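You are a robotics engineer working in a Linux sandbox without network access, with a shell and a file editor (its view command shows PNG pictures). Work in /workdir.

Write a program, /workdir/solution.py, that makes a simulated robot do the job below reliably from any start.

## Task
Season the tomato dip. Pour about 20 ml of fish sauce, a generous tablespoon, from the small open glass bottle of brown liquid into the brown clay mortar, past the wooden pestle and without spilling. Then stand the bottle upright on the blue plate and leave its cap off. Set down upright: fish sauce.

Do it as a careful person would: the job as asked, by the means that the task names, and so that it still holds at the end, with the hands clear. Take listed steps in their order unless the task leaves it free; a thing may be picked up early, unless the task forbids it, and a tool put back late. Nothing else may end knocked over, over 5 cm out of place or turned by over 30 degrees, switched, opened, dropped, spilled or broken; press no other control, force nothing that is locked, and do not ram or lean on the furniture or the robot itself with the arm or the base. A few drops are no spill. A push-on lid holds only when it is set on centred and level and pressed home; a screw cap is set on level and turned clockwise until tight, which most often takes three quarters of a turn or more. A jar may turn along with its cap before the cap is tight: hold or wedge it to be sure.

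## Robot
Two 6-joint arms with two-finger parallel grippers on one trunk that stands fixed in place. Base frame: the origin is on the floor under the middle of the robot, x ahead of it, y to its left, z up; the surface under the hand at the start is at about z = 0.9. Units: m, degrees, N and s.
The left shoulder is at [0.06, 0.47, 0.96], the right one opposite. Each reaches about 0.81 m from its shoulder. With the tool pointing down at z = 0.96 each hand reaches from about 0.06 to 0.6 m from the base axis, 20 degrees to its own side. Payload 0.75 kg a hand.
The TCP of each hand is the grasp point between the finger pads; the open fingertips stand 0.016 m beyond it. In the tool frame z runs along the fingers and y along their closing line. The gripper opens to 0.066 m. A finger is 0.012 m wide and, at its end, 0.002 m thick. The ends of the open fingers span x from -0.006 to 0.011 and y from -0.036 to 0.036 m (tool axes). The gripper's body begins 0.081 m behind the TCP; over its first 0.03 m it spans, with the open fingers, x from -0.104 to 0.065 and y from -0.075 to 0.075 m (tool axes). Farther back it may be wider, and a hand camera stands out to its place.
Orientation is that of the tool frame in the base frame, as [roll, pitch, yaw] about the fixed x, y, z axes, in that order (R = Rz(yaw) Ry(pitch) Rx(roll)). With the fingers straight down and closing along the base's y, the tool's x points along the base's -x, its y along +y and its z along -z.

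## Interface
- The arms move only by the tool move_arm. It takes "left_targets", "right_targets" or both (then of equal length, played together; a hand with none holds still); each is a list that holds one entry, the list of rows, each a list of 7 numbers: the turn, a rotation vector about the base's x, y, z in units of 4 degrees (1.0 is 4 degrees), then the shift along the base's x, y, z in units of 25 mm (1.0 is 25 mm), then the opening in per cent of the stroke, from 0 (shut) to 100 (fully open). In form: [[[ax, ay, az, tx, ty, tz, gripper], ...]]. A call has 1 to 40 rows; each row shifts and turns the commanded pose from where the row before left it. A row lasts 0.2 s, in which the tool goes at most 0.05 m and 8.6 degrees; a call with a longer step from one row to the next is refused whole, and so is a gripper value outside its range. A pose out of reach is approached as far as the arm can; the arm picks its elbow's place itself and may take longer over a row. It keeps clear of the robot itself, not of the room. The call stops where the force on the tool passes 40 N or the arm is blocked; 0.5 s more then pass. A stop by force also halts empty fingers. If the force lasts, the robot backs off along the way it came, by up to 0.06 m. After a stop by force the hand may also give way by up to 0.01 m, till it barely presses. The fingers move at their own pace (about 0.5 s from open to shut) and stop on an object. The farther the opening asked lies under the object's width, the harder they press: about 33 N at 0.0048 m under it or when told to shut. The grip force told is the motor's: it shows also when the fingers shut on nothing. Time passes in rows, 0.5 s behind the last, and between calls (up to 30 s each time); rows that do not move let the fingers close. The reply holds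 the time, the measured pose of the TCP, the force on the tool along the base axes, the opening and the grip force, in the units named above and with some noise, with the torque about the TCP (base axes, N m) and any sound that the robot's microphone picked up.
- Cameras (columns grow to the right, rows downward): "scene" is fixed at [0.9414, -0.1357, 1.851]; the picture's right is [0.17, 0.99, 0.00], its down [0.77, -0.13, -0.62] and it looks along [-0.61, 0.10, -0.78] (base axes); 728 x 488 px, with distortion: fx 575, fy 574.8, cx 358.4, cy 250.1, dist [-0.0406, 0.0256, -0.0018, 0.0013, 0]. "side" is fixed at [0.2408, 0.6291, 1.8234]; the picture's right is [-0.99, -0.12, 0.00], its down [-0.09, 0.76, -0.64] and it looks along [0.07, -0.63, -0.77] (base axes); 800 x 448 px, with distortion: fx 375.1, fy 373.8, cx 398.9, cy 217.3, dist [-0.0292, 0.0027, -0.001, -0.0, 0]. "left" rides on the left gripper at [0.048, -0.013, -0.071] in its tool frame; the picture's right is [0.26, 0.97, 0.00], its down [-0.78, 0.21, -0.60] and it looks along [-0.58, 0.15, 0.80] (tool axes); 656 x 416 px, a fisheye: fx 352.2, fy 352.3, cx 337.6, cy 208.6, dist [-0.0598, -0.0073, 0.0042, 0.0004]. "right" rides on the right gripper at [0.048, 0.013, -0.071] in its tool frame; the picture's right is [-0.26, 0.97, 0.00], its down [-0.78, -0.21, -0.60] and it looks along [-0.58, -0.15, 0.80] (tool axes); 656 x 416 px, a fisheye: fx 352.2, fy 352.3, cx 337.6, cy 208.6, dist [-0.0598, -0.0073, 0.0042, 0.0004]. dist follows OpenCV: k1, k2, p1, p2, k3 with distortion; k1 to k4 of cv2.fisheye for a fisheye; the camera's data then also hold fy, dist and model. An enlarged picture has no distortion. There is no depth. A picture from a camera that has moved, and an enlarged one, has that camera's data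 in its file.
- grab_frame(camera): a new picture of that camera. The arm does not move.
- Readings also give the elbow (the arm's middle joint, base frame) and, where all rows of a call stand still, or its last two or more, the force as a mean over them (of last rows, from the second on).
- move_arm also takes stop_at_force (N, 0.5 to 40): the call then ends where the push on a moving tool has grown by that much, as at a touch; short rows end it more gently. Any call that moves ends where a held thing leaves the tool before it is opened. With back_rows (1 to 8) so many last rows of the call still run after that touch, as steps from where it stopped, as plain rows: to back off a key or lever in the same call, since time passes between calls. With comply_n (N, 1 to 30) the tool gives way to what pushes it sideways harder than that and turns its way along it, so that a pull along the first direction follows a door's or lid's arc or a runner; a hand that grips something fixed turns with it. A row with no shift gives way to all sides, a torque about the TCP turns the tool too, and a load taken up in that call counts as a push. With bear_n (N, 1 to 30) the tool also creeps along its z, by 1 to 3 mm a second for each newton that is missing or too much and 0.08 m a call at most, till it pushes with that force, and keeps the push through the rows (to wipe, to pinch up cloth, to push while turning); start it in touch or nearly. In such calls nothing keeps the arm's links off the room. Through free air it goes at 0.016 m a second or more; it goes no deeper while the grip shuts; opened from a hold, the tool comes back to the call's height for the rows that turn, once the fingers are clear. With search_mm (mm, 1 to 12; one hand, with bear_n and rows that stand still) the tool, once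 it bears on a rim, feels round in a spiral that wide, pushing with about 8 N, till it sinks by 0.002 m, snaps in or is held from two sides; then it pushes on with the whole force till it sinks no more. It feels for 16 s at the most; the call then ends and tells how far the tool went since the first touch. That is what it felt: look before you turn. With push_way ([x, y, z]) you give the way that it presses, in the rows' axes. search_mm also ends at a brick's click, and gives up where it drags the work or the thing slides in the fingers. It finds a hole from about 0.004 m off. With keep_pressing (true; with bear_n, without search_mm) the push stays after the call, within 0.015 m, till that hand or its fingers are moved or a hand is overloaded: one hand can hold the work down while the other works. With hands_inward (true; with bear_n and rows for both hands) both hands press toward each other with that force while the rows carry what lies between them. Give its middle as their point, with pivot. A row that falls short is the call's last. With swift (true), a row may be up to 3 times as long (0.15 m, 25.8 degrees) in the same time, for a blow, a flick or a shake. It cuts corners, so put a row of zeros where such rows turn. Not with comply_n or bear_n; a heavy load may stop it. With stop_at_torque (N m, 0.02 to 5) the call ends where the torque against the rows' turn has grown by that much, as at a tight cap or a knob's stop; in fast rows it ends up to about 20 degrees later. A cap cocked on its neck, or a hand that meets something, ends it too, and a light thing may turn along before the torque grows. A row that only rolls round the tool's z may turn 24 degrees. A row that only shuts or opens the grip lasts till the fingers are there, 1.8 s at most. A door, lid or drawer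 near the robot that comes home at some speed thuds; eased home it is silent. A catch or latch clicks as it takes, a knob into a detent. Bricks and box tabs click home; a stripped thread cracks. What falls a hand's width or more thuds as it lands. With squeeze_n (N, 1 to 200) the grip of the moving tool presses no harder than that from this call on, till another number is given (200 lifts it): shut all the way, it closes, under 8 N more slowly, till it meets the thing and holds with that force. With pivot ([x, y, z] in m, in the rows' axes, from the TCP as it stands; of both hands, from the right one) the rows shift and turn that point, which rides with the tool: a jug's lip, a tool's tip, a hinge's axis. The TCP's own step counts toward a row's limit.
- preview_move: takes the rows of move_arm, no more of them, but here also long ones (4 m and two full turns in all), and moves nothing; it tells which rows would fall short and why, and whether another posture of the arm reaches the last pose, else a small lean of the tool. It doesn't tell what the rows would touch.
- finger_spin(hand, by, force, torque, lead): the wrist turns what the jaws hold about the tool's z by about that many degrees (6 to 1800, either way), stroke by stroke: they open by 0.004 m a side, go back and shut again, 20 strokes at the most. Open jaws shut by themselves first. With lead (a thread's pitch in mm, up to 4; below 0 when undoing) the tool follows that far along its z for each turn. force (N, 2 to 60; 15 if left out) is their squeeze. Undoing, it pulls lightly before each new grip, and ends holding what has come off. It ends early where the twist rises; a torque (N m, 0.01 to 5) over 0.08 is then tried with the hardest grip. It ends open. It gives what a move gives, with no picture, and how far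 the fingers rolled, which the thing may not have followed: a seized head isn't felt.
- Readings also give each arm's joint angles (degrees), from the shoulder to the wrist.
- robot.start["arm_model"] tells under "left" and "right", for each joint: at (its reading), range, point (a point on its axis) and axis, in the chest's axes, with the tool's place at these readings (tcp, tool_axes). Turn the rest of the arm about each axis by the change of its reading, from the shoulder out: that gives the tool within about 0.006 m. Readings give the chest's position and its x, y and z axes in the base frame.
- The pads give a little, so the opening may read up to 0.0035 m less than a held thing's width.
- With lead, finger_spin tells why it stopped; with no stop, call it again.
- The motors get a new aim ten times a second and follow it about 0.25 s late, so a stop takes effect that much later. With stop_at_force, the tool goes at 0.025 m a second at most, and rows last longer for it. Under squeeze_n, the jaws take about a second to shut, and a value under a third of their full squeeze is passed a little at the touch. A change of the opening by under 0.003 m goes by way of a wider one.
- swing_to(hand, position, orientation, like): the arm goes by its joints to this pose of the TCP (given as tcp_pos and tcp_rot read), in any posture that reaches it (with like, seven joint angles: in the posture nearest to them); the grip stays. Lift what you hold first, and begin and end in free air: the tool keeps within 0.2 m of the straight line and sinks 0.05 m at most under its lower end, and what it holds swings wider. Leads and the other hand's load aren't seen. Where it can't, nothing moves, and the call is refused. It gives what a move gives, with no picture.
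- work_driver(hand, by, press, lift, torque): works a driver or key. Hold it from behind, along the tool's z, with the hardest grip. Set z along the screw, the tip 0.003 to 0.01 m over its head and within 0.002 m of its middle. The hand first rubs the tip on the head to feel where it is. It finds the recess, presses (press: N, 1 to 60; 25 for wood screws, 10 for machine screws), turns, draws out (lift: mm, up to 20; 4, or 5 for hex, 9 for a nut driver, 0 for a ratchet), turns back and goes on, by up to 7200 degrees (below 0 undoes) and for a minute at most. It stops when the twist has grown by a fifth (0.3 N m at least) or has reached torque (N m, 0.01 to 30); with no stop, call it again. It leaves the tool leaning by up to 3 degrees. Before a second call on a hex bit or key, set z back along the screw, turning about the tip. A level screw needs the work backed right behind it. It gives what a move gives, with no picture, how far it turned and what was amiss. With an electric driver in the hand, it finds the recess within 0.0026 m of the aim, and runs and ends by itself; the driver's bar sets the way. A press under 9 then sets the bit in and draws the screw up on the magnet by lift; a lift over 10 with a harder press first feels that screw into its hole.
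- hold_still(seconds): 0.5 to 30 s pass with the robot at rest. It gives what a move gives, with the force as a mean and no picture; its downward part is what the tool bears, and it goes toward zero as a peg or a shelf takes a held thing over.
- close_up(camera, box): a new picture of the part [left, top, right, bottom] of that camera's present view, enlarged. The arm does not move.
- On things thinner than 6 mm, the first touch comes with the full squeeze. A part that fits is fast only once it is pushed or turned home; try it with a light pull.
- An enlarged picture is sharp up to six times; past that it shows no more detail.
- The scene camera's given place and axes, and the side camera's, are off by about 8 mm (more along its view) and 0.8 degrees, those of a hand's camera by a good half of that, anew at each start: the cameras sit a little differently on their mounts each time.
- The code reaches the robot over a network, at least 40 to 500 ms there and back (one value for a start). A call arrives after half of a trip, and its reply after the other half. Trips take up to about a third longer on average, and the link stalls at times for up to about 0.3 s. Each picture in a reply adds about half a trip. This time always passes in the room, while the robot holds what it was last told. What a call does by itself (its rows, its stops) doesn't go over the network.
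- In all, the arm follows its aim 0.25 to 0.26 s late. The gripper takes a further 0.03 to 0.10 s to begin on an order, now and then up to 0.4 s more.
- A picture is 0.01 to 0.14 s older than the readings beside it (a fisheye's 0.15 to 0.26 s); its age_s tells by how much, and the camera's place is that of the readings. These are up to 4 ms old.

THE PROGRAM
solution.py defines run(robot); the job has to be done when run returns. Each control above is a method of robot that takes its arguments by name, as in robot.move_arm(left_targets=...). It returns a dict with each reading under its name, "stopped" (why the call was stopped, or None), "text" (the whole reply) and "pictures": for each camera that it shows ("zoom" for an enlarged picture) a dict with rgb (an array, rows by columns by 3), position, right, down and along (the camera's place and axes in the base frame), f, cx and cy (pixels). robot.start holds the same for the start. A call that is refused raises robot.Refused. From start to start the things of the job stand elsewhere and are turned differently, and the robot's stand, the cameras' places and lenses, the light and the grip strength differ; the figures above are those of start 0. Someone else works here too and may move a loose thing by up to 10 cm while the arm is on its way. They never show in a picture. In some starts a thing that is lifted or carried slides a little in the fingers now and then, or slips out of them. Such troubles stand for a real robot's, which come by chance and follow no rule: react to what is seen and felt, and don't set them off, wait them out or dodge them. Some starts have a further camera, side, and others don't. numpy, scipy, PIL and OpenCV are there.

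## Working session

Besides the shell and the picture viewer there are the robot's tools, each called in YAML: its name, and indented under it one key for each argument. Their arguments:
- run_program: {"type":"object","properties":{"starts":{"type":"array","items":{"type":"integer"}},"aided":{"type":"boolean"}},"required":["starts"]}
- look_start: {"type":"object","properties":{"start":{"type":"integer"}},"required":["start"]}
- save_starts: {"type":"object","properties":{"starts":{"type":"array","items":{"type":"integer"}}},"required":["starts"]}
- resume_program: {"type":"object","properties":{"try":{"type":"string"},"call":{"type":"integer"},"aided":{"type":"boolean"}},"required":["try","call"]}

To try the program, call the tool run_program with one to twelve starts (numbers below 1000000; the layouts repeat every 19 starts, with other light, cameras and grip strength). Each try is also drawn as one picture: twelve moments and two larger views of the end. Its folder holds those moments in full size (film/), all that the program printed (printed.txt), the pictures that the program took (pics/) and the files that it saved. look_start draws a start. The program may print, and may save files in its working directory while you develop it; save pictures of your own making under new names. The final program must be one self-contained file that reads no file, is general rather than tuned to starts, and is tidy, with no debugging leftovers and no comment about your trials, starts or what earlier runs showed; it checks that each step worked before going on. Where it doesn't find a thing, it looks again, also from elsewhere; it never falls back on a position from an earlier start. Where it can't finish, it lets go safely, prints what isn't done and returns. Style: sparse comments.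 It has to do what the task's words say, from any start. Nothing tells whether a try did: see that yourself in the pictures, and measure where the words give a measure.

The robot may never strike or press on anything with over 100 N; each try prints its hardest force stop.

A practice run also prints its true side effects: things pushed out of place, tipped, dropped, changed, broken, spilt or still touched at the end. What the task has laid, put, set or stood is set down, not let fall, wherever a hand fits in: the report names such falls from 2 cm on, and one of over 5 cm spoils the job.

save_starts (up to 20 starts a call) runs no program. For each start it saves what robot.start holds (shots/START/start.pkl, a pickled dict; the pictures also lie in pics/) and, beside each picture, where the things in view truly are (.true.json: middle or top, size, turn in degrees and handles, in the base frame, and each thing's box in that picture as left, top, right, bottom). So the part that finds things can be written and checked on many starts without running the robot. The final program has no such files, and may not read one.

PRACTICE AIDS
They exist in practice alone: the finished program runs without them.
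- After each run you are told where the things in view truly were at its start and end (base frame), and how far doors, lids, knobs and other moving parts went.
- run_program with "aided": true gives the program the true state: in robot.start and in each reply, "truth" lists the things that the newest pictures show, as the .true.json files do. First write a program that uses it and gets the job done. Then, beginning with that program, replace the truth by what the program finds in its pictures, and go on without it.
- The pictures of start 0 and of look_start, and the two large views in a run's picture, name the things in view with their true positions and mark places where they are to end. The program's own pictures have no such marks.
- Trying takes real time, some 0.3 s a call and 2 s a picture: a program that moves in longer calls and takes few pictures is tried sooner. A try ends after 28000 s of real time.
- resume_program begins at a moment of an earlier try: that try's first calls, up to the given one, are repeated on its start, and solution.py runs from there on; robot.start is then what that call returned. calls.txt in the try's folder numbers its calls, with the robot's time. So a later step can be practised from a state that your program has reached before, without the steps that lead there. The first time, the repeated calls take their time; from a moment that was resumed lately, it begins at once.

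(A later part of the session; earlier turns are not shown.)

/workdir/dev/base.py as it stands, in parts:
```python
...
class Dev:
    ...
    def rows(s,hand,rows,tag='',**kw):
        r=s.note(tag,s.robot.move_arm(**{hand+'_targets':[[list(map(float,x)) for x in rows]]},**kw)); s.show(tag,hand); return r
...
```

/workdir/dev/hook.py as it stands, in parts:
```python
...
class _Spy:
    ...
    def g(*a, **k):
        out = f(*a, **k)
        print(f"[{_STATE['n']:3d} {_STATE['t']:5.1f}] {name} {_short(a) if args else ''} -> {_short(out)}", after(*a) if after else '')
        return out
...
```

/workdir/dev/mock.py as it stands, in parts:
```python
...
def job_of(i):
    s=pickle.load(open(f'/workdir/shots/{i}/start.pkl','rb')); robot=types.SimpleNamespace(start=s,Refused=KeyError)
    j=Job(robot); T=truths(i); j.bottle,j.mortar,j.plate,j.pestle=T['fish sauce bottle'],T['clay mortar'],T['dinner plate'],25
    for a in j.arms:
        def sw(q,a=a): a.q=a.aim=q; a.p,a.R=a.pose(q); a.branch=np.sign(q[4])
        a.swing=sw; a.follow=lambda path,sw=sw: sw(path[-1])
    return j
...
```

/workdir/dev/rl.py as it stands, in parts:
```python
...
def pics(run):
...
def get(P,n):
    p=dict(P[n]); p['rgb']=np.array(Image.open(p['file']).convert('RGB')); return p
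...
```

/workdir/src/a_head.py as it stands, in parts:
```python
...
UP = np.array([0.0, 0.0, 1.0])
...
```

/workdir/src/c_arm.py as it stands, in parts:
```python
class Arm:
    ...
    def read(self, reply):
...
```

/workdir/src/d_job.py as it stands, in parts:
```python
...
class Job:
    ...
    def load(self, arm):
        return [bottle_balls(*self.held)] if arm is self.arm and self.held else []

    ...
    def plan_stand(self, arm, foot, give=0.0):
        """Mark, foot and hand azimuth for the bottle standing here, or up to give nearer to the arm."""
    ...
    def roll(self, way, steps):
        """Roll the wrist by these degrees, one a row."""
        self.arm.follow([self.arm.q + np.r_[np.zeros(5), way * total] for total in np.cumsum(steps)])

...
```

View /workdir/pics/a.png

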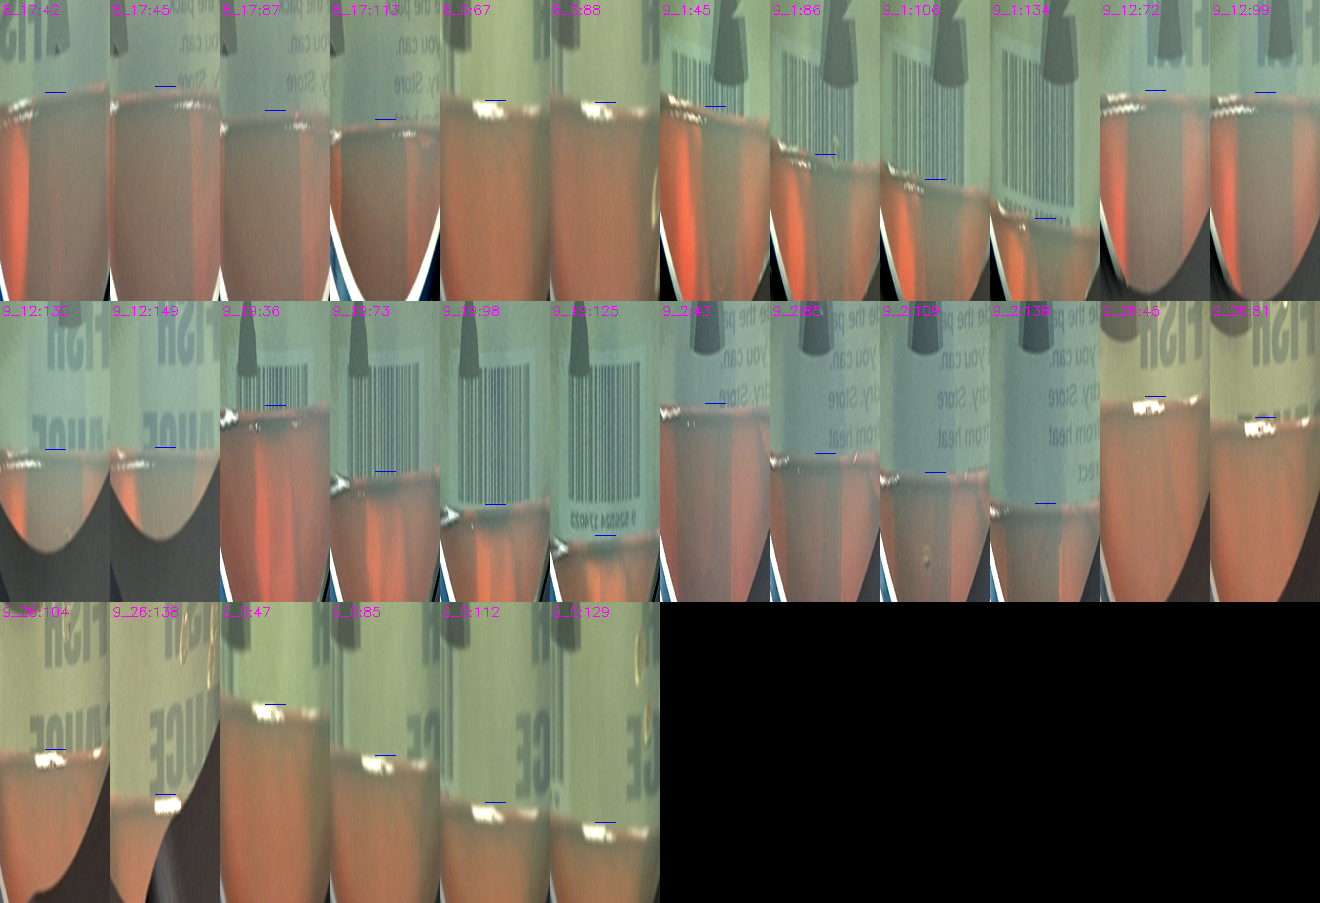

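```bash
cd /workdir && sed -n '/roll/,$p' runs/009_start19/trace.txt | sed -n 1,60p | cut -c1-150; python3 - <<'EOF'
import pickle
log,P=pickle.load(open('/workdir/runs/009_start19/log.pkl','rb'))
for n,name,kw,r in log[60:72]:
    print(n,name,r.get('time_s'),len(kw.get('right_targets',[[]])[0]),r.get('right_joint angles'))
EOF
python3 dev/rl.py 4 0.6 9_start12:85,86,91,92,138,139,119,120 9_start2:76,77,98,99
```

```text
[ 43  60.4] roll  -> None tilt 80.17
[ 45  60.4] flows () -> 0.0000 tilt 80.17 TRUE [0.418, -0.131, 1.135] tilt 80 z [1.085, 1.186]
[ 46  62.5] roll  -> None tilt 80.93
[ 48  62.5] flows () -> 0.0000 tilt 80.93 TRUE [0.418, -0.132, 1.136] tilt 81 z [1.086, 1.185]
[ 49  64.6] roll  -> None tilt 81.74
[ 51  64.6] flows () -> 0.0000 tilt 81.74 TRUE [0.418, -0.132, 1.136] tilt 81 z [1.088, 1.184]
[ 52  66.7] roll  -> None tilt 82.70
[ 54  66.7] flows () -> 0.0314 tilt 82.70 TRUE [0.418, -0.131, 1.138] tilt 82 z [1.09, 1.185]
[ 55  68.8] roll  -> None tilt 82.89
[ 57  68.8] flows () -> 0.0000 tilt 82.89 TRUE [0.418, -0.132, 1.138] tilt 83 z [1.091, 1.185]
[ 58  70.9] roll  -> None tilt 83.84
[ 60  70.9] flows () -> 0.0000 tilt 83.84 TRUE [0.418, -0.132, 1.138] tilt 83 z [1.092, 1.183]
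[ 61  73.0] roll  -> None tilt 84.34
[ 63  73.0] flows () -> 2.1181 tilt 84.34 TRUE [0.418, -0.132, 1.138] tilt 84 z [1.093, 1.183]
[ 64  75.1] roll  -> None tilt 85.44
[ 66  75.1] flows () -> 193.4617 tilt 85.44 TRUE [0.418, -0.132, 1.139] tilt 85 z [1.096, 1.182]
[ 67  77.0] roll  -> None tilt 87.82
[ 68  80.8] roll  -> None tilt 68.37
[ 71  89.5] pour ( (160 20 1 0.0700) 80 2.5000 5) -> 85.4434 
[ 73  89.5] sauce_level  -> (0.0588 0.0401) 
[ 73  89.5] level () -> 0.0588 [0.6389 0.6111 1.    ] TRUE [0.404, -0.021, 1.132] tilt 2 z [1.044, 1.22]
POUR 80 85.44344024280133 2.5 5 ml 18.638440895217407 18.638440895217407
[ 77  97.9] find_mortar  -> ([ 0.465  -0.249   0.9041] 0.5635524) 
[ 78  97.9] find_mortar  -> ([ 0.467  -0.256   0.9041] 0.8574763) 
[ 78  97.9] locate  -> [ 0.467  -0.256   0.9041]  TRUE [0.47, -0.25, 0.981] tilt 0 z [0.9, 1.062]
[ 79 103.6] roll  -> None tilt 84.56
[ 80 104.7] roll  -> None tilt 85.78
[ 82 104.7] flows () -> 0.5883 tilt 85.78 TRUE [0.42, -0.135, 1.129] tilt 85 z [1.086, 1.171]
[ 83 106.8] roll  -> None tilt 86.04
[ 85 106.8] flows () -> 0.0000 tilt 86.04 TRUE [0.419, -0.136, 1.128] tilt 86 z [1.086, 1.17]
[ 86 109.0] roll  -> None tilt 86.62
[ 88 109.0] flows () -> 60.9095 tilt 86.62 TRUE [0.419, -0.136, 1.128] tilt 86 z [1.087, 1.17]
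[ 89 110.9] roll  -> None tilt 88.33
[ 90 114.6] roll  -> None tilt 68.41
[ 96 126.7] pour ( (160 20 1 0.0700) 85.3073 1.5000 5) -> 86.6248 
[ 98 126.7] sauce_level  -> (0.0536 0.0393) 
[ 98 126.7] level () -> 0.0536 [0.6389 0.6111 1.    ] TRUE [0.406, -0.023, 1.133] tilt 2 z [1.045, 1.22]
POUR 85.30728433232306 86.6248432314255 1.5 5 ml 9.409698316032092 28.0481392112495
[101 134.0] find_mortar  -> ([ 0.465  -0.249   0.9041] 0.5620161) 
[102 134.0] find_mortar  -> ([ 0.467  -0.256   0.9041] 0.85190296) 
[102 134.0] locate  -> [ 0.467  -0.256   0.9041]  TRUE [0.47, -0.25, 0.981] tilt 0 z [0.9, 1.062]
[103 139.7] roll  -> None tilt 85.31
[104 140.8] roll  -> None tilt 85.55
[106 140.8] flows () -> 0.0000 tilt 85.55 TRUE [0.418, -0.13, 1.132] tilt 85 z [1.089, 1.175]
[107 142.9] roll  -> None tilt 86.45
[109 142.9] flows () -> 0.0000 tilt 86.45 TRUE [0.418, -0.129, 1.133] tilt 86 z [1.091, 1.174]
[110 145.1] roll  -> None tilt 87.27
[112 145.1] flows () -> 0.0614 tilt 87.27 TRUE [0.418, -0.129, 1.133] tilt 87 z [1.093, 1.174]
[113 147.2] roll  -> None tilt 87.57
[115 147.2] flows () -> 0.0000 tilt 87.57 TRUE [0.418, -0.129, 1.133] tilt 87 z [1.093, 1.173]
[116 149.3] roll  -> None tilt 88.33
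[118 149.3] flows () -> 332.7296 tilt 88.33 TRUE [0.418, -0.13, 1.133] tilt 88 z [1.094, 1.171]
[119 151.2] roll  -> None tilt 88.63
[120 154.9] roll  -> None tilt 69.49
[123 163.7] pour ( (160 20 1 0.0700) 85.5658 0.5000 5) -> 88.3316 
[125 163.7] sauce_level  -> (0.0494 0.0533) 
[125 163.7] level () -> 0.0494 [0.6389 0.6389 0.9643] TRUE [0.405, -0.021, 1.134] tilt 2 z [1.046, 1.222]
POUR 85.56581306302871 88.33161399843797 0.5 5 ml 7.600140947564377 35.648280158813876
[126 168.9] swing (left [  0.0468  -7.9937  79.5871   0.0011 108.8066   0.1471]) -> None q [ -0.0647  -7.6024  80.264    0.1129 108.5378   0.3711]
[127 168.9] find_plate  -> ([0.376  0.248  0.9041] 0.8098898) 
61 move_arm 73.0 3 [58.2, -5.1, 0.0, 111.5, 88.1, -38.4, 8.0]
62 close_up None 0 None
63 close_up None 0 None
64 move_arm 75.1 3 [58.2, -5.1, 0.0, 111.4, 88.1, -38.4, 9.1]
65 close_up None 0 None
66 close_up None 0 None
67 move_arm 77.0 2 [58.2, -5.2, 0.0, 111.4, 87.9, -38.6, 11.7]
68 move_arm 80.8 15 [58.2, -5.2, 0.0, 111.5, 87.9, -38.5, -8.5]
69 move_arm 86.1 23 [67.2, 11.5, 0.0, 93.2, 92.7, -45.8, -82.3]
70 move_arm 87.2 2 [67.4, 11.5, 0.0, 92.6, 92.4, -46.4, -81.5]
71 hold_still 89.5 0 [67.5, 11.5, 0.0, 92.5, 92.3, -46.4, -81.5]
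72 grab_frame None 0 None
```

View /workdir/pics/a.png

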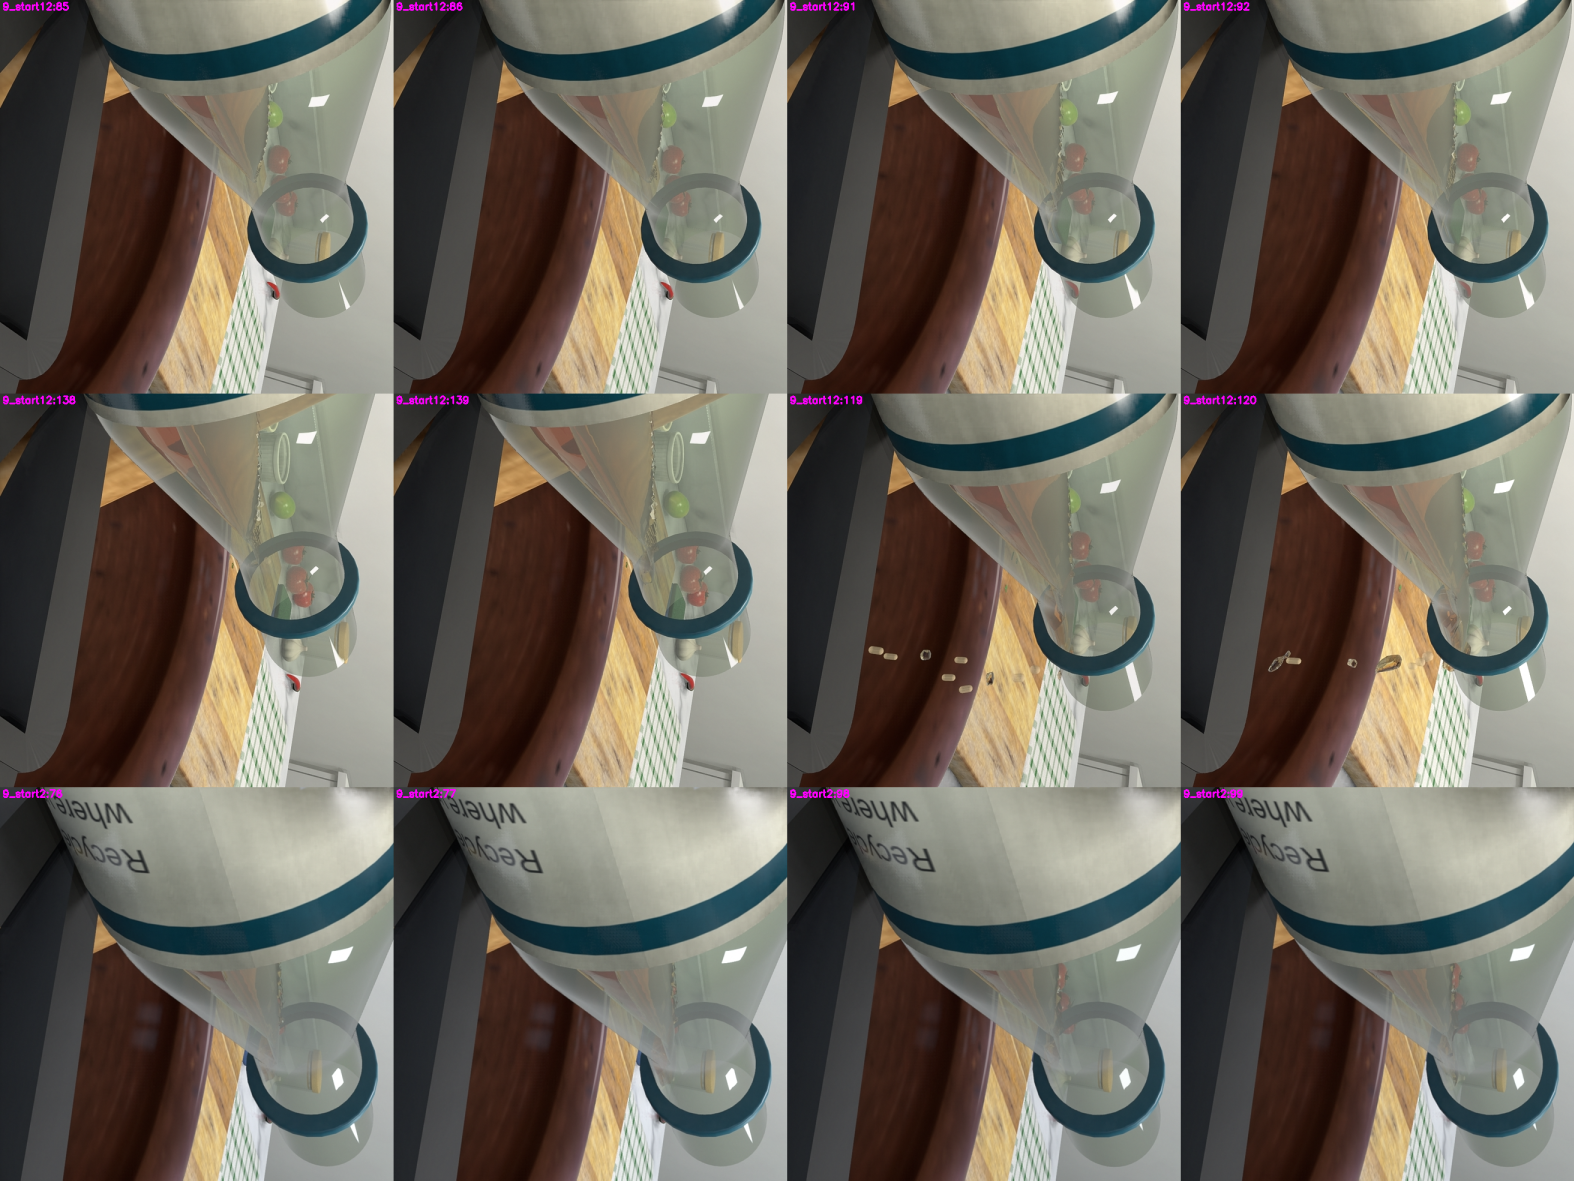

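```bash
cd /workdir && cat > dev/t10.py <<'EOF'
import re,glob,pickle,numpy as np
from scipy.optimize import least_squares
np.set_printoptions(precision=2,suppress=True,linewidth=180)
LV={'009_start1':[69.1,61.8,58.1,52.2],'009_start12':[71.4,71.1,62.7,63.0],'009_start19':[69.3,59.4,54.5,49.9],'009_start2':[69.6,62.1,59.3,54.7],'009_start26':[70.7,67.5,62.9,56.2],'009_start6':[69.7,62.0,54.9,51.9]}
data={}
for run in LV:
    log,_=pickle.load(open(f'/workdir/runs/{run}/log.pkl','rb')); C={n:(name,kw,r) for n,name,kw,r in log}
    pours=[];tl=[];last=68
    for l in open(f'/workdir/runs/{run}/trace.txt'):
        m=re.match(r'\[ *(\d+) +([\d.]+)\] roll.*tilt ([\d.]+)',l)
        if m:
            n,t,th=int(m[1]),float(m[2]),float(m[3]); kw=C[n][1]; rows=np.array((kw.get('right_targets') or kw.get('left_targets'))[0])
            t0=t-0.5-0.2*len(rows)+0.25; c=np.cumsum(np.linalg.norm(rows[:,:3],axis=1))
            prof=c/c[-1] if c[-1]>0 else np.ones(len(c))
            tl+=[(t0,last)]+[(t0+0.2*(i+1),last+(th-last)*p) for i,p in enumerate(prof)]; last=th
        if l.startswith('POUR'): pours.append(np.array(tl)); tl=[]; last=68
    data[run]=pours
def sim(tl,th0,k,n,c):
    ts=np.arange(tl[0,0],tl[-1,0],0.05); th=np.interp(ts,*tl.T); V=0
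    for x in th:
        h=x-th0-V/c
        if h>0: V+=k*h**n*0.05
    return V
def res(x,show=False):
    k,n,c=x[:3]; r=[]
    for j,run in enumerate(LV):
        ml=-np.diff(LV[run])*1.81; done=0; pr=[]
        for tl,m in zip(data[run],ml):
            pr.append(sim(tl,x[3+j]+done/c,k,n,c)); done+=m
        r+=list(np.array(pr)-ml)
        if show: print(run,round(x[3+j],2),ml,np.array(pr))
    return np.array(r)
o=least_squares(res,[1.5,1.3,10]+[84]*6,diff_step=1e-3); print(o.x[:3],np.sqrt(np.mean(o.fun**2))); res(o.x,True)
EOF
python3 dev/t10.py
```

```text
[0.   6.19 8.44] 1.6695353918389646
009_start1 79.53 [13.21  6.7  10.68] [14.17  6.96  9.32]
009_start12 79.32 [ 0.54 15.2  -0.54] [ 3.42 13.52  0.72]
009_start19 79.6 [17.92  8.87  8.33] [18.7   8.61  7.55]
009_start2 79.79 [13.57  5.07  8.33] [14.19  4.77  7.76]
009_start26 80.74 [ 5.79  8.33 12.13] [ 3.62  4.35 15.3 ]
009_start6 79.56 [13.94 12.85  5.43] [14.93 11.85  5.33]/workdir/dev/t10.py:22: RuntimeWarning: overflow encountered in scalar power
  if h>0: V+=k*h**n*0.05
```

```bash
cd /workdir && cat >> dev/t10.py <<'EOF'
print('--- from score')
ev=[]
for run in LV:
    ml=-np.diff(LV[run])*1.81; j=0
    for l in open(f'/workdir/runs/{run}/trace.txt'):
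        m=re.match(r'\[ *(\d+) +([\d.]+)\] flows \(\) -> ([\d.]+) tilt ([\d.]+)',l)
        if m: sc,th=float(m[3]),float(m[4])
        if l.startswith('POUR'):
            if sc>15: ev.append((run,data[run][j],sc,th,ml[j]))
            j+=1
def res2(x,show=False):
    k,n,a,b=x; r=[]
    for run,tl,sc,th,ml in ev:
        h0=a*(sc/100)**b; p=sim(tl,th-h0,k,n,10.); r.append(p-ml)
        if show: print(run,sc,th,round(h0,2),round(tl[:,1].max()-th,2),round(ml,1),round(p,1))
    return np.array(r)
for n in (1,1.5,2,2.5):
    o=least_squares(lambda x:res2([x[0],n,x[1],x[2]]),[1.5,.7,.5],diff_step=1e-3); print(n,o.x,np.sqrt(np.mean(o.fun**2)))
    if n==1.5: res2([o.x[0],n,*o.x[1:]],True)
EOF
python3 dev/t10.py 2>&1 | sed -n '/from score/,$p'
```

```text
--- from score
1 [3.78 0.39 0.76] 2.1091812368192335
1.5 [2.34 0.73 0.47] 2.087477160846061
009_start1 49.2533 84.92 0.52 1.79 13.2 13.5
009_start1 130.6682 86.34 0.83 0.78 6.7 7.8
009_start1 275.2636 87.38 1.17 1.49 10.7 11.8
009_start12 153.7215 85.01 0.89 2.24 15.2 13.3
009_start19 193.4617 85.44 0.99 2.38 17.9 18.6
009_start19 60.9095 86.62 0.58 1.71 8.9 10.9
009_start19 332.7296 88.33 1.27 0.3 8.3 9.1
009_start2 94.2139 86.9 0.71 1.22 8.3 10.9
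009_start26 29.9373 84.85 0.42 0.68 5.8 6.9
009_start26 93.7126 85.77 0.71 1.76 8.3 9.5
009_start26 167.8109 88.75 0.93 0.76 12.1 9.8
009_start6 24.4018 85.13 0.38 1.78 13.9 12.0
009_start6 130.2384 87.4 0.82 0.78 12.9 7.2
009_start6 36.024 87.73 0.45 1.28 5.4 5.6
2 [1.16 1.13 0.31] 2.1130788742829267
2.5 [0.5  1.55 0.22] 2.1312766678997646
```

```bash
cd /workdir && cat > dev/sim.py <<'EOF'
import numpy as np
rng=np.random.default_rng(0)
def job(step,fe,fr,stop,less=3.0):
    V=0;k=2.34*np.exp(rng.normal(0,.2));lat=rng.uniform(.04,.5);meas=0;n=0;begin=82;base=rng.normal(84.3,.6);steps=0
    while 20-meas>stop and n<8:
        need=20-meas;th0=base+rng.normal(0,.3);cmd=begin;th=begin+rng.normal(0,.2);kk=k*np.exp(rng.normal(0,.15))
        def run(a,b,T):
            nonlocal V
            for x in np.linspace(a,b,int(T/.05)+1):
                V+=kk*max(x-th0-V/10,0)**1.5*.05
        while True:
            run(th,th,.3+lat*3.3); h=th-th0-V/10; steps+=1
            score=100*(max(h,0)/.73)**2*np.exp(rng.normal(0,.6))
            if score>15: break
            new=th+max(step+rng.normal(0,.3),0); run(th,th,.25+lat/2);run(th,new,.4);run(new,new,.45);th=new
        want=max(need-less-score/60,0)
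        extra=min(fe*want,1.6);rows=int(fr*want)
        run(th,th,.25+lat/2)
        new=th
        if extra>0.15:
            new=th+max(extra+rng.normal(0,.3),0);run(th,new,.4);run(new,new,.2*rows)
        run(new,new-4,.2)
        before=meas;meas=V+rng.normal(0,.5);n+=1;begin=th+(meas-before)/10-2
    return V,n,steps
for pars in [(.6,.1,.7,1.5),(.5,.1,.7,1.5),(.5,.12,.8,1.5),(.5,.15,.8,1.5),(.5,.15,1.0,1.5),(.5,.15,1.0,1.5,2),(.4,.15,1.0,1.5),(.7,.15,1,1.5),(.5,.15,1,1.2),(.5,.15,1,2)]:
    r=np.array([job(*pars) for _ in range(600)]);print(pars,np.percentile(r[:,0],[0,1,10,50,90,99,100]).round(1),r[:,1].mean().round(1),r[:,1].max(),r[:,2].mean().round(1))
EOF
python3 dev/sim.py
```

```text
(0.6, 0.1, 0.7, 1.5) [17.5 18.  18.6 20.1 22.8 27.4 29.2] 3.0 8.0 15.1
(0.5, 0.1, 0.7, 1.5) [17.5 17.8 18.6 20.  22.8 25.5 38.1] 3.3 8.0 18.6
(0.5, 0.12, 0.8, 1.5) [17.  17.8 18.7 20.  22.8 27.  30.2] 2.9 7.0 16.9
(0.5, 0.15, 0.8, 1.5) [17.2 18.  18.6 20.1 22.8 26.4 28.4] 2.9 7.0 16.9
(0.5, 0.15, 1.0, 1.5) [17.4 18.  18.6 20.  23.  27.2 31.9] 2.5 6.0 14.9
(0.5, 0.15, 1.0, 1.5, 2) [17.7 17.9 18.7 20.2 23.4 27.9 35. ] 2.3 6.0 13.8
(0.4, 0.15, 1.0, 1.5) [17.4 18.  18.6 20.1 22.9 27.8 31.3] 2.6 8.0 18.0
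(0.7, 0.15, 1, 1.5) [17.6 17.9 18.7 20.3 23.3 27.  30. ] 2.4 7.0 11.1
(0.5, 0.15, 1, 1.2) [17.7 18.2 18.9 20.4 23.4 29.1 33.8] 2.6 7.0 15.4
(0.5, 0.15, 1, 2) [17.3 17.6 18.2 19.6 22.8 26.8 31.6] 2.3 6.0 13.8
```

View /workdir/start0/pics/000_scene.png

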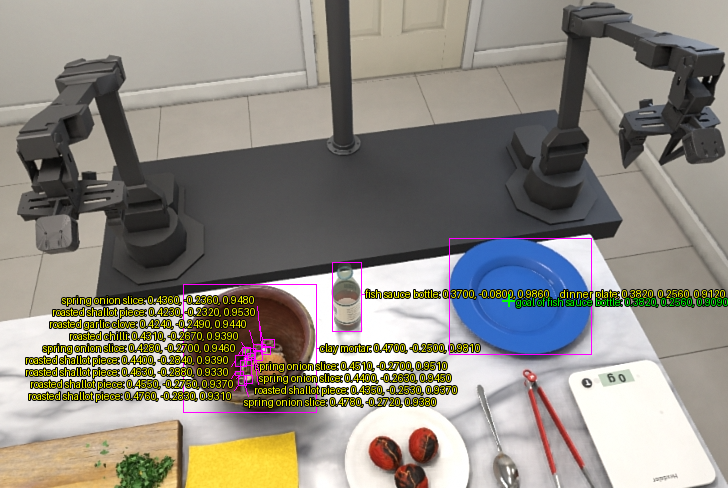

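```bash
cd /workdir && cat dev/mock.py dev/mock2.py; ls shots | tr '\n' ' '; tail -12 runs/009_start26/trace.txt | cut -c1-220
```

```text
import pickle,types,json,glob,time,sys
for f in 'a_head b_vision c_arm'.split(): exec(open(f'/workdir/src/{f}.py').read())
exec(open('/workdir/src/d_job.py').read()+open('/workdir/src/z_run.py').read())
np.set_printoptions(precision=2,suppress=True,linewidth=170)
def truths(i):
    T={}
    for f in glob.glob(f'/workdir/shots/{i}/pics/*.true.json'):
        for t in json.load(open(f))['things']: T[t['name']]=np.array([*t['centre'][:2],.9])
    return T
def job_of(i):
    s=pickle.load(open(f'/workdir/shots/{i}/start.pkl','rb')); robot=types.SimpleNamespace(start=s,Refused=KeyError)
    j=Job(robot); T=truths(i); j.bottle,j.mortar,j.plate,j.pestle=T['fish sauce bottle'],T['clay mortar'],T['dinner plate'],25
    for a in j.arms:
        def sw(q,a=a): a.q=a.aim=q; a.p,a.R=a.pose(q); a.branch=np.sign(q[4])
        a.swing=sw; a.follow=lambda path,sw=sw: sw(path[-1])
    return j
if __name__=='__main__':
  for i in range(19):
    j=job_of(i); t0=time.time(); line=f'{i:2d} '
    for a,br in itertools.product(j.arms,(1,-1)):
        a.work_branch=br; g=j.plan_stand(a,j.bottle); pl=j.plan_stand(a,j.plate+.009*UP,.02); po=j.plan_pour(a)
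        if po[0]>-9 and g[0]>-9: line+=f'| {a.hand[0]}{br} g {g[0]:.2f}@{g[2]} pour {po[0]:.2f}{po[1]} pl {pl[0]:.2f}@{pl[2]} {np.linalg.norm((pl[1]-j.plate)[:2]):.2f} '
    print(line,round(time.time()-t0,1))
exec(open('/workdir/dev/mock.py').read().split("if __name__")[0])
for i in range(19):
    j=job_of(i); t0=time.time(); a=j.arm=j.choose_arm(); line=f'{i:2d} {a.hand} {a.work_branch} '
    j.get_ready(a); line+=f'ready {a.p} '
    p,R=j.standoff(a); j.travel(a,p,R); a.go(p+STANDOFF*R[:,2],R); j.held=j.in_hand(); a.go(a.p+.035*UP,R)
    mark,plan=j.plan_pour(a); poses=j.pour_poses(*plan); j.travel(a,*poses[0]); line+=f'{plan} clr {min(j.clearance(a.balls(q,j.load(a))) for q in a.line(poses[1:])):.3f} '
    sweep=np.vstack([a.balls(a.ik(*pose),j.load(a)) for pose in poses]); f=j.other(a)
    target=a.p+a.R@(j.held[0]+.075*j.held[1]); n=0
    for _ in j.viewpoints(f,target,(.26,.32,.38),[sweep],3):
        if not n: line+=f'view {f.p} {f.q.round()} fr {f.freedom(f.q):.2f} gap {gap_between(f.balls(f.q),sweep):.3f}'
        n+=1
    j.go_home(f); line+=f' n{n} home {np.allclose(f.q,f.home)}'
    m,foot,az=j.plan_stand(a,j.plate+.009*UP,.02); j.hover(foot,az); a.go(a.p-.035*UP,a.R); j.bottle=foot; j.held=None; j.back_off(a,STANDOFF); z=a.p[2]; j.go_home(a)
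    print(line,np.allclose(a.q,a.home),round(time.time()-t0,1))
0 1 10 11 12 13 14 15 16 17 18 19 2 20 21 22 23 24 25 26 27 28 29 3 30 31 32 33 34 35 36 37 38 4 5 6 7 8 9     self.stand_on_plate()
    ~~~~~~~~~~~~~~~~~~~^^
  File "solution.py", line 843, in stand_on_plate
    self.set_down(foot, azimuth)
    ~~~~~~~~~~~~~^^^^^^^^^^^^^^^
  File "solution.py", line 985, in g
    out = f(*a, **k)
  File "solution.py", line 831, in set_down
    raise Failed('the bottle is not seen standing')
<run_path>.Failed: the bottle is not seen standing

END 158 199.4 cpu 8.754504419
```

```bash
cd /workdir && grep -n "sight\|check_hold" runs/009_start26/trace.txt | tail -3 | cut -c1-220; python3 dev/rl.py 2 0.9 9_start26:157,158; python3 - <<'EOF'
exec(open('/workdir/dev/mock.py').read().split("if __name__")[0])
for i in range(19):
    j=job_of(i); line=f'{i:2d} B{j.bottle[:2]} M{j.mortar[:2]} P{j.plate[:2]} '
    for a,br in itertools.product(j.arms,(1,-1)):
        a.work_branch=br; g=j.plan_stand(a,j.bottle); pl=j.plan_stand(a,j.plate+.009*UP,.03)
        if g[0]>-9 or pl[0]>-9: line+=f'| {a.hand[0]}{br} g {g[0]:.2f} pl {pl[0]:.2f} {np.linalg.norm((pl[1]-j.plate)[:2]):.2f} '
    print(line)
EOF
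```

```text
104:[143 177.1] sight  -> ([0.4153 0.32   0.9371] [-0.1214 -0.0326  0.9921]) [0.     0.8333 0.4643] tcp [0.4284 0.3244 1.0356] TRUE [0.404, 0.31, 1.024] tilt 8 z [0.933, 1.115]
105:[143 177.1] check_hold () -> True ([ 0.0989 -0.0009  0.0101] [-0.9331  0.0242 -0.3587]) w 0.0433
108:[158 199.4] sight  -> None [0.3889 0.4444 0.5   ] tcp [0.3289 0.2868 1.0473] TRUE [0.418, 0.314, 0.993] tilt 0 z [0.906, 1.079]
 0 B[ 0.37 -0.08] M[ 0.47 -0.25] P[0.38 0.26] | l1 g 1.91 pl 1.80 0.00 | l-1 g 1.91 pl 1.56 0.00 | r1 g 2.11 pl 0.27 0.03 | r-1 g 1.91 pl 0.27 0.03 
 1 B[ 0.51 -0.01] M[ 0.52 -0.2 ] P[0.43 0.23] | l1 g 1.65 pl 1.87 0.00 | l-1 g 1.65 pl 1.74 0.00 | r1 g 1.27 pl 0.29 0.03 | r-1 g 1.26 pl 0.29 0.03 
 2 B[ 0.46 -0.1 ] M[ 0.47 -0.25] P[0.37 0.13] | l1 g 0.59 pl 1.90 0.00 | l-1 g 0.59 pl 1.80 0.00 | r1 g 0.56 pl 1.59 0.00 | r-1 g 0.49 pl 1.59 0.00 
 3 B[ 0.4  -0.06] M[ 0.47 -0.25] P[0.36 0.17] | l1 g 1.95 pl 1.87 0.00 | l-1 g 1.94 pl 1.76 0.00 | r1 g 2.15 pl 1.42 0.00 | r-1 g 1.92 pl 1.42 0.00 
 4 B[0.54 0.01] M[ 0.52 -0.2 ] P[0.41 0.24] | l1 g 1.73 pl 1.85 0.00 | l-1 g 1.73 pl 1.68 0.00 | r1 g 1.19 pl 0.35 0.03 | r-1 g 1.19 pl 0.35 0.03 
 5 B[ 0.46 -0.04] M[ 0.52 -0.2 ] P[0.43 0.22] | l1 g 1.42 pl 1.88 0.00 | l-1 g 1.42 pl 1.78 0.00 | r1 g 1.33 pl 0.41 0.03 | r-1 g 1.29 pl 0.41 0.03 
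 6 B[0.46 0.13] M[ 0.47 -0.05] P[0.41 0.32] | l1 g 1.48 pl 1.79 0.00 | l-1 g 1.49 pl 1.52 0.00 
 7 B[0.48 0.11] M[ 0.47 -0.05] P[0.41 0.32] | l1 g 0.87 pl 1.79 0.00 | l-1 g 0.88 pl 1.52 0.00 
 8 B[0.44 0.12] M[ 0.47 -0.05] P[0.41 0.32] | l1 g 1.46 pl 1.79 0.00 | l-1 g 1.46 pl 1.52 0.00 | r1 g 0.49 pl -inf 0.00 | r-1 g 0.49 pl -inf 0.00 
 9 B[ 0.43 -0.08] M[ 0.47 -0.25] P[0.36 0.2 ] | l1 g 1.34 pl 1.84 0.00 | l-1 g 1.34 pl 1.63 0.00 | r1 g 1.32 pl 1.24 0.00 | r-1 g 1.17 pl 1.24 0.00 
10 B[0.47 0.12] M[ 0.47 -0.05] P[0.36 0.33] | l1 g 1.11 pl 1.61 0.00 | l-1 g 1.11 pl 1.10 0.00 
11 B[ 0.43 -0.09] M[ 0.47 -0.25] P[0.36 0.16] | l1 g 0.97 pl 1.87 0.00 | l-1 g 0.97 pl 1.75 0.00 | r1 g 0.91 pl 1.45 0.00 | r-1 g 0.81 pl 1.45 0.00 
12 B[ 0.48 -0.13] M[ 0.52 -0.3 ] P[0.43 0.09] | l1 g 1.13 pl 1.93 0.00 | l-1 g 1.13 pl 1.84 0.00 | r1 g 1.42 pl 1.59 0.00 | r-1 g 1.33 pl 1.59 0.00 
13 B[ 0.37 -0.13] M[ 0.47 -0.3 ] P[0.36 0.12] | l1 g 1.68 pl 1.89 0.00 | l-1 g 1.68 pl 1.82 0.00 | r1 g 2.06 pl 1.66 0.00 | r-1 g 1.90 pl 1.66 0.00 
14 B[ 0.47 -0.12] M[ 0.47 -0.3 ] P[0.41 0.07] | l1 g 1.10 pl 1.92 0.00 | l-1 g 1.10 pl 1.84 0.00 | r1 g 1.39 pl 1.74 0.00 | r-1 g 1.17 pl 1.74 0.00 
15 B[ 0.46 -0.08] M[ 0.47 -0.25] P[0.41 0.12] | l1 g 1.26 pl 1.92 0.00 | l-1 g 1.26 pl 1.83 0.00 | r1 g 1.29 pl 1.53 0.00 | r-1 g 1.10 pl 1.53 0.00 
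16 B[ 0.45 -0.09] M[ 0.47 -0.25] P[0.37 0.17] | l1 g 0.88 pl 1.86 0.00 | l-1 g 0.88 pl 1.75 0.00 | r1 g 0.85 pl 1.39 0.00 | r-1 g 0.75 pl 1.39 0.00 
17 B[ 0.42 -0.07] M[ 0.52 -0.25] P[0.46 0.12] | l1 g 1.85 pl 1.93 0.00 | l-1 g 1.85 pl 1.84 0.00 | r1 g 2.20 pl 1.35 0.00 | r-1 g 2.04 pl 1.35 0.00 
18 B[ 0.46 -0.08] M[ 0.52 -0.25] P[0.41 0.14] | l1 g 1.55 pl 1.92 0.00 | l-1 g 1.55 pl 1.82 0.00 | r1 g 1.70 pl 1.45 0.00 | r-1 g 1.59 pl 1.45 0.00 
```

View /workdir/pics/a.png

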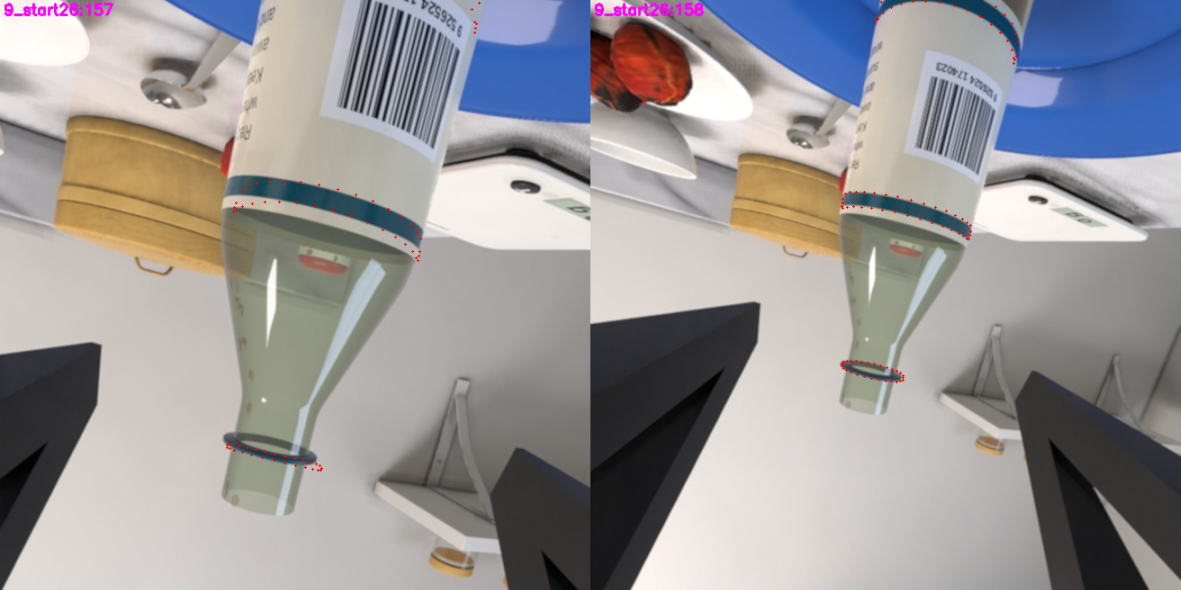

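```bash
cd /workdir && for r in runs/009_*; do echo $r; grep "check_hold" $r/trace.txt | cut -c1-120; python3 - $r <<'EOF'
import pickle,sys
log,P=pickle.load(open(sys.argv[1]+'/log.pkl','rb'))
last=None;s=''
for n,name,kw,r in log:
    if 'left_width' in r:
        w=min(r['left_width'],r['right_width']); g=max(r['left_grasp_force'],r['right_grasp_force'])
        if last is None or abs(w-last)>0.0005: s+=f' {n}:{w*1000:.1f}/{g:.0f}N'; last=w
print(s)
EOF
done; grep -n "level ()\|flows" runs/009_start26/trace.txt | awk 'NR%3==1' | cut -c1-150
```

```text
runs/009_start1
[ 37  40.0] check_hold () -> True ([ 0.0831 -0.0012  0.0145] [-0.9738  0.0148 -0.2269]) w 0.0477
[ 42  45.9] check_hold () -> True ([ 0.0834 -0.001   0.0143] [-0.9741  0.0137 -0.2255]) w 0.0477
 5:66.0/0N 34:47.7/32N
runs/009_start12
[ 39  41.0] check_hold () -> False None w 0.0339
[ 65  69.5] check_hold () -> True ([ 0.0842 -0.0001  0.0156] [-0.9718  0.0026 -0.2356]) w 0.048
[ 69  74.0] check_hold () -> True ([ 0.0844 -0.0001  0.0154] [-0.9723  0.003  -0.2339]) w 0.048
[154 186.4] check_hold () -> True ([0.0942 0.0004 0.0184] [-0.9722 -0.0021 -0.2343]) w 0.048
 5:65.8/0N 35:48.3/33N 37:34.4/33N 38:33.9/33N 40:66.0/0N 62:48.0/33N 170:65.9/0N
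runs/009_start19
[ 29  35.8] check_hold () -> True ([0.0819 0.0004 0.0177] [-0.9752 -0.004  -0.2214]) w 0.0496
[ 33  41.0] check_hold () -> True ([0.0818 0.0002 0.0178] [-0.9751 -0.0029 -0.2218]) w 0.0496
[133 179.2] check_hold () -> True ([0.0819 0.0003 0.018 ] [-0.9745 -0.004  -0.2246]) w 0.0495
 5:66.0/0N 26:49.6/33N 148:65.4/0N
runs/009_start2
[ 35  37.1] check_hold () -> True ([ 0.0855 -0.0011  0.0159] [-0.9753  0.0085 -0.2208]) w 0.0479
[ 40  43.1] check_hold () -> True ([ 0.0861 -0.0008  0.0154] [-0.976   0.007  -0.2179]) w 0.0479
[146 174.2] check_hold () -> True ([ 0.086  -0.0009  0.0157] [-0.9751  0.0074 -0.2217]) w 0.0478
 5:66.0/0N 32:47.9/33N 161:66.0/0N
runs/009_start26
[ 35  36.6] check_hold () -> True ([0.0878 0.0004 0.0109] [-0.9706  0.0085 -0.2406]) w 0.0463
[ 42  45.5] check_hold () -> True ([0.088  0.0004 0.0105] [-0.9712  0.0095 -0.2382]) w 0.0463
[143 177.1] check_hold () -> True ([ 0.0989 -0.0009  0.0101] [-0.9331  0.0242 -0.3587]) w 0.0433
 5:66.0/0N 32:46.3/33N 76:45.5/32N 105:44.2/34N 132:43.3/31N 155:66.0/0N
runs/009_start6
[ 38  36.9] check_hold () -> True ([ 0.0852 -0.0009  0.012 ] [-0.9785  0.0123 -0.206 ]) w 0.0477
[ 44  43.7] check_hold () -> True ([ 0.0848 -0.0008  0.0125] [-0.9778  0.0115 -0.2093]) w 0.0477
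[137 159.5] check_hold () -> True ([ 0.0852 -0.0006  0.0122] [-0.9781  0.0091 -0.2081]) w 0.0474
 5:65.8/0N 35:47.7/29N 153:65.8/0N
35:[ 45  49.2] level () -> 0.0705 [0.1667 0.1111 0.9643] TRUE [0.449, 0.17, 1.129] tilt 2 z [1.042, 1.216]
44:[ 58  65.4] flows () -> 0.0000 tilt 81.34 TRUE [0.442, 0.064, 1.131] tilt 81 z [1.083, 1.18]
50:[ 67  71.0] flows () -> 0.0000 tilt 83.48 TRUE [0.442, 0.064, 1.131] tilt 83 z [1.086, 1.177]
59:[ 81  93.1] level () -> 0.0673 [0.1667 0.0833 0.9286] TRUE [0.449, 0.172, 1.128] tilt 3 z [1.04, 1.216]
69:[ 94 110.2] flows () -> 0.0000 tilt 85.28 TRUE [0.441, 0.066, 1.134] tilt 85 z [1.091, 1.177]
82:[111 139.2] flows () -> 0.0000 tilt 84.46 TRUE [0.435, 0.076, 1.133] tilt 82 z [1.087, 1.18]
88:[120 144.9] flows () -> 0.0000 tilt 86.70 TRUE [0.436, 0.076, 1.134] tilt 85 z [1.091, 1.177]
94:[129 151.0] flows () -> 167.8109 tilt 88.75 TRUE [0.436, 0.076, 1.134] tilt 87 z [1.094, 1.174]
```

```bash
cd /workdir && cat > dev/t11.py <<'EOF'
exec(open('/workdir/dev/rl.py').read().split("if __name__")[0])
np.set_printoptions(precision=2)
for d in sorted(glob.glob('/workdir/runs/009_*')):
    run=d.split('/')[-1]; P=pics(run)
    print(run,' '.join(f"{n}{p['camera'][0]}{(p['fit'][2]*10).round().astype(int)}" for n,p in P.items() if 'fit' in p))
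    log,_=pickle.load(open(d+'/log.pkl','rb'))
    s=''
    for n,name,kw,r in log[-26:]:
        if name=='move_arm':
            h='left' if 'left_targets' in kw else 'right'; s+=f" {r[h+'_tcp_pos'][2]*1000-900:.1f}/{r[h+'_wrist_force'][2]:.0f}N"+('o' if r[h+'_width']>.06 else '')
    print('   ',s)
EOF
python3 dev/t11.py; python3 - <<'EOF'
import json,glob,numpy as np
for i in range(19):
    T={}
    for f in glob.glob(f'/workdir/shots/{i}/pics/*.true.json'):
        for t in json.load(open(f))['things']: T[t['name']]=t
    b=np.array(T['fish sauce bottle']['centre'][:2]); m=np.array(T['clay mortar']['centre'][:2])
    L=sorted((np.linalg.norm(np.array(t['centre'][:2])-b).round(3),n) for n,t in T.items() if np.linalg.norm(np.array(t['centre'][:2])-m)>.1 and n!='fish sauce bottle')
    print(i,[(float(a),n) for a,n in L[:3]])
EOF
```

```text
009_start1 4s[ 5  3 10] 7s[ 5  4 10] 12r[0 4 6] 13r[0 8 6] 14s[ 4  3 10] 15s[7 4 8] 19r[1 9 7] 23r[ 1 10  7] 26r[0 9 7] 31r[0 8 6] 32s[ 0  3 10] 33s[ 6  4 10] 37r[0 9 6] 42r[0 9 6] 45l[ 5  1 10] 86l[ 5  1 10] 106l[ 5  1 10] 134l[ 5  1 10]
     233.5/-5N 235.0/-7N 234.8/-8N 235.1/-7N 236.0/-4N 237.0/-3N 225.3/-9N 228.2/0N 227.2/-6N 225.1/3N 227.0/-11N
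009_start12 4s[ 0  2 10] 7s[ 0  2 10] 10r[5 9 7] 11s[ 0  2 10] 12s[ 6  4 10] 17r[ 1 10  8] 22r[ 1 10  7] 27r[0 9 7] 32r[0 8 6] 33s[0 2 9] 34s[ 6  3 10] 43s[ 0  3 10] 46r[0 9 7] 51r[ 2 10  7] 56r[0 9 7] 59r[0 8 6] 60s[ 0  2 10] 61s[ 6  4 10] 65r[0 9 6] 69r[0 9 6] 72l[ 5  1 10] 99l[ 4  1 10] 130l[ 5  0 10] 149l[ 6  0 10] 154r[0 8 6] 172r[0 9 7]
     146.2/-3N 140.3/2N 133.9/2N 132.0/-3N 133.5/-3N 130.9/-5N 129.5/2N 126.7/4N 123.0/3N 118.0/3N 114.5/3N 110.8/3N 109.3/3N 109.2/4N 109.1/7N 109.3/-3N 110.0/-3No 134.7/-4No 180.6/-8No
009_start19 4s[ 6  4 10] 7s[ 6  4 10] 12r[ 4 10  7] 15r[ 0 10  7] 20r[0 9 7] 23r[1 8 6] 24s[8 5 8] 25s[0 4 9] 29r[1 8 6] 33r[1 8 6] 36l[ 6  6 10] 73l[ 6  6 10] 98l[ 6  6 10] 125l[ 6  6 10] 133r[0 9 6] 150r[ 2 10  7]
     126.5/3N 128.9/-6N 128.1/-6N 127.8/-8N 129.6/-10N 121.1/0N 114.4/0N 118.2/2N 116.9/1N 116.2/2N 106.9/0N 103.8/3N 101.6/2N 97.1/1N 92.4/1N 91.9/4N 91.7/7N 98.4/-2N 100.1/-3No 117.3/-4No 163.9/-4No
009_start2 4s[ 5  4 10] 7s[ 5  4 10] 11r[0 9 6] 12s[ 5  4 10] 13s[6 5 9] 17r[1 9 6] 19r[0 9 7] 24r[0 8 6] 29r[0 7 6] 30s[ 4  3 10] 31s[0 4 8] 35r[0 8 6] 40r[0 9 6] 43l[ 6  1 10] 85l[ 6  2 10] 109l[ 6  2 10] 138l[ 6  2 10] 146r[1 9 6] 163r[ 0 10  6]
     134.4/0N 131.4/-2N 130.2/-3N 135.4/-8N 129.0/-4N 119.4/2N 115.5/2N 115.8/-2N 115.2/2N 113.1/3N 109.1/2N 104.9/2N 99.5/2N 99.0/-0N 95.2/2N 95.2/4N 95.2/6N 97.9/-4N 99.1/-3No 118.5/-5No 164.7/-8No
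009_start26 4s[ 6  6 10] 7s[ 0  6 10] 13l[4 6 5] 14s[ 6  6 10] 15s[ 1  0 10] 19l[0 7 6] 22l[1 8 5] 25l[0 8 6] 29l[0 8 5] 30s[ 0  0 10] 31s[ 1  0 10] 35l[0 8 5] 42l[0 5 6] 45r[ 2  1 10] 81r[2 1 9] 104r[2 0 9] 138r[2 0 9] 143l[0 8 5] 157l[0 3 6] 158l[4 4 5]
     229.4/-6N 228.2/-5N 226.8/3N 136.3/-6N 135.6/-3N 125.6/-5N 123.0/4N 118.6/4N 113.6/4N 111.3/4N 106.4/4N 101.9/4N 102.0/7N 101.7/10N 101.5/-8N 101.6/-0No 147.3/-10No
009_start6 4s[ 0  3 10] 7s[ 0  4 10] 12l[0 7 0] 13l[0 5 4] 14s[ 0  4 10] 15s[3 4 7] 22l[0 9 8] 27l[0 9 7] 29l[0 8 6] 32l[0 7 6] 33s[ 0  3 10] 34s[0 1 2] 38l[0 9 5] 44l[0 7 5] 47r[ 1  1 10] 85r[ 1  1 10] 112r[ 1  1 10] 129r[ 1  1 10] 137l[0 8 6] 155l[0 8 6]
     135.9/-6N 129.4/4N 129.3/-3N 130.0/-2N 130.0/2N 112.9/4N 114.9/-7N 113.0/2N 113.9/-1N 109.1/5N 104.4/4N 99.2/1N 96.1/3N 93.2/2N 89.8/4N 88.6/7N 88.0/9N 87.8/13N 87.8/-6N 85.9/-6No 113.8/-9No 156.2/-10No
0 [(0.336, 'dinner plate')]
1 [(0.258, 'dinner plate')]
2 [(0.246, 'dinner plate'), (0.354, 'top drawer'), (0.427, 'kitchen scale tare button')]
3 [(0.225, 'dinner plate')]
4 [(0.268, 'dinner plate'), (0.364, 'kitchen scale tare button')]
5 [(0.264, 'dinner plate')]
6 [(0.197, 'dinner plate'), (0.401, 'kitchen scale tare button')]
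7 [(0.219, 'dinner plate'), (0.411, 'kitchen scale tare button')]
8 [(0.199, 'dinner plate'), (0.4, 'tongs'), (0.414, 'kitchen scale tare button')]
9 [(0.286, 'dinner plate'), (0.374, 'top drawer'), (0.421, 'kitchen scale tare button')]
10 [(0.238, 'dinner plate'), (0.409, 'kitchen scale tare button')]
11 [(0.263, 'dinner plate'), (0.363, 'top drawer'), (0.43, 'kitchen scale tare button')]
12 [(0.227, 'dinner plate')]
13 [(0.248, 'dinner plate'), (0.391, 'top drawer'), (0.447, 'kitchen scale tare button')]
14 [(0.202, 'dinner plate'), (0.379, 'top drawer'), (0.398, 'kitchen scale tare button')]
15 [(0.203, 'dinner plate'), (0.376, 'top drawer'), (0.405, 'kitchen scale tare button')]
16 [(0.275, 'dinner plate')]
17 [(0.193, 'dinner plate'), (0.434, 'kitchen scale tare button')]
18 [(0.217, 'dinner plate')]
```

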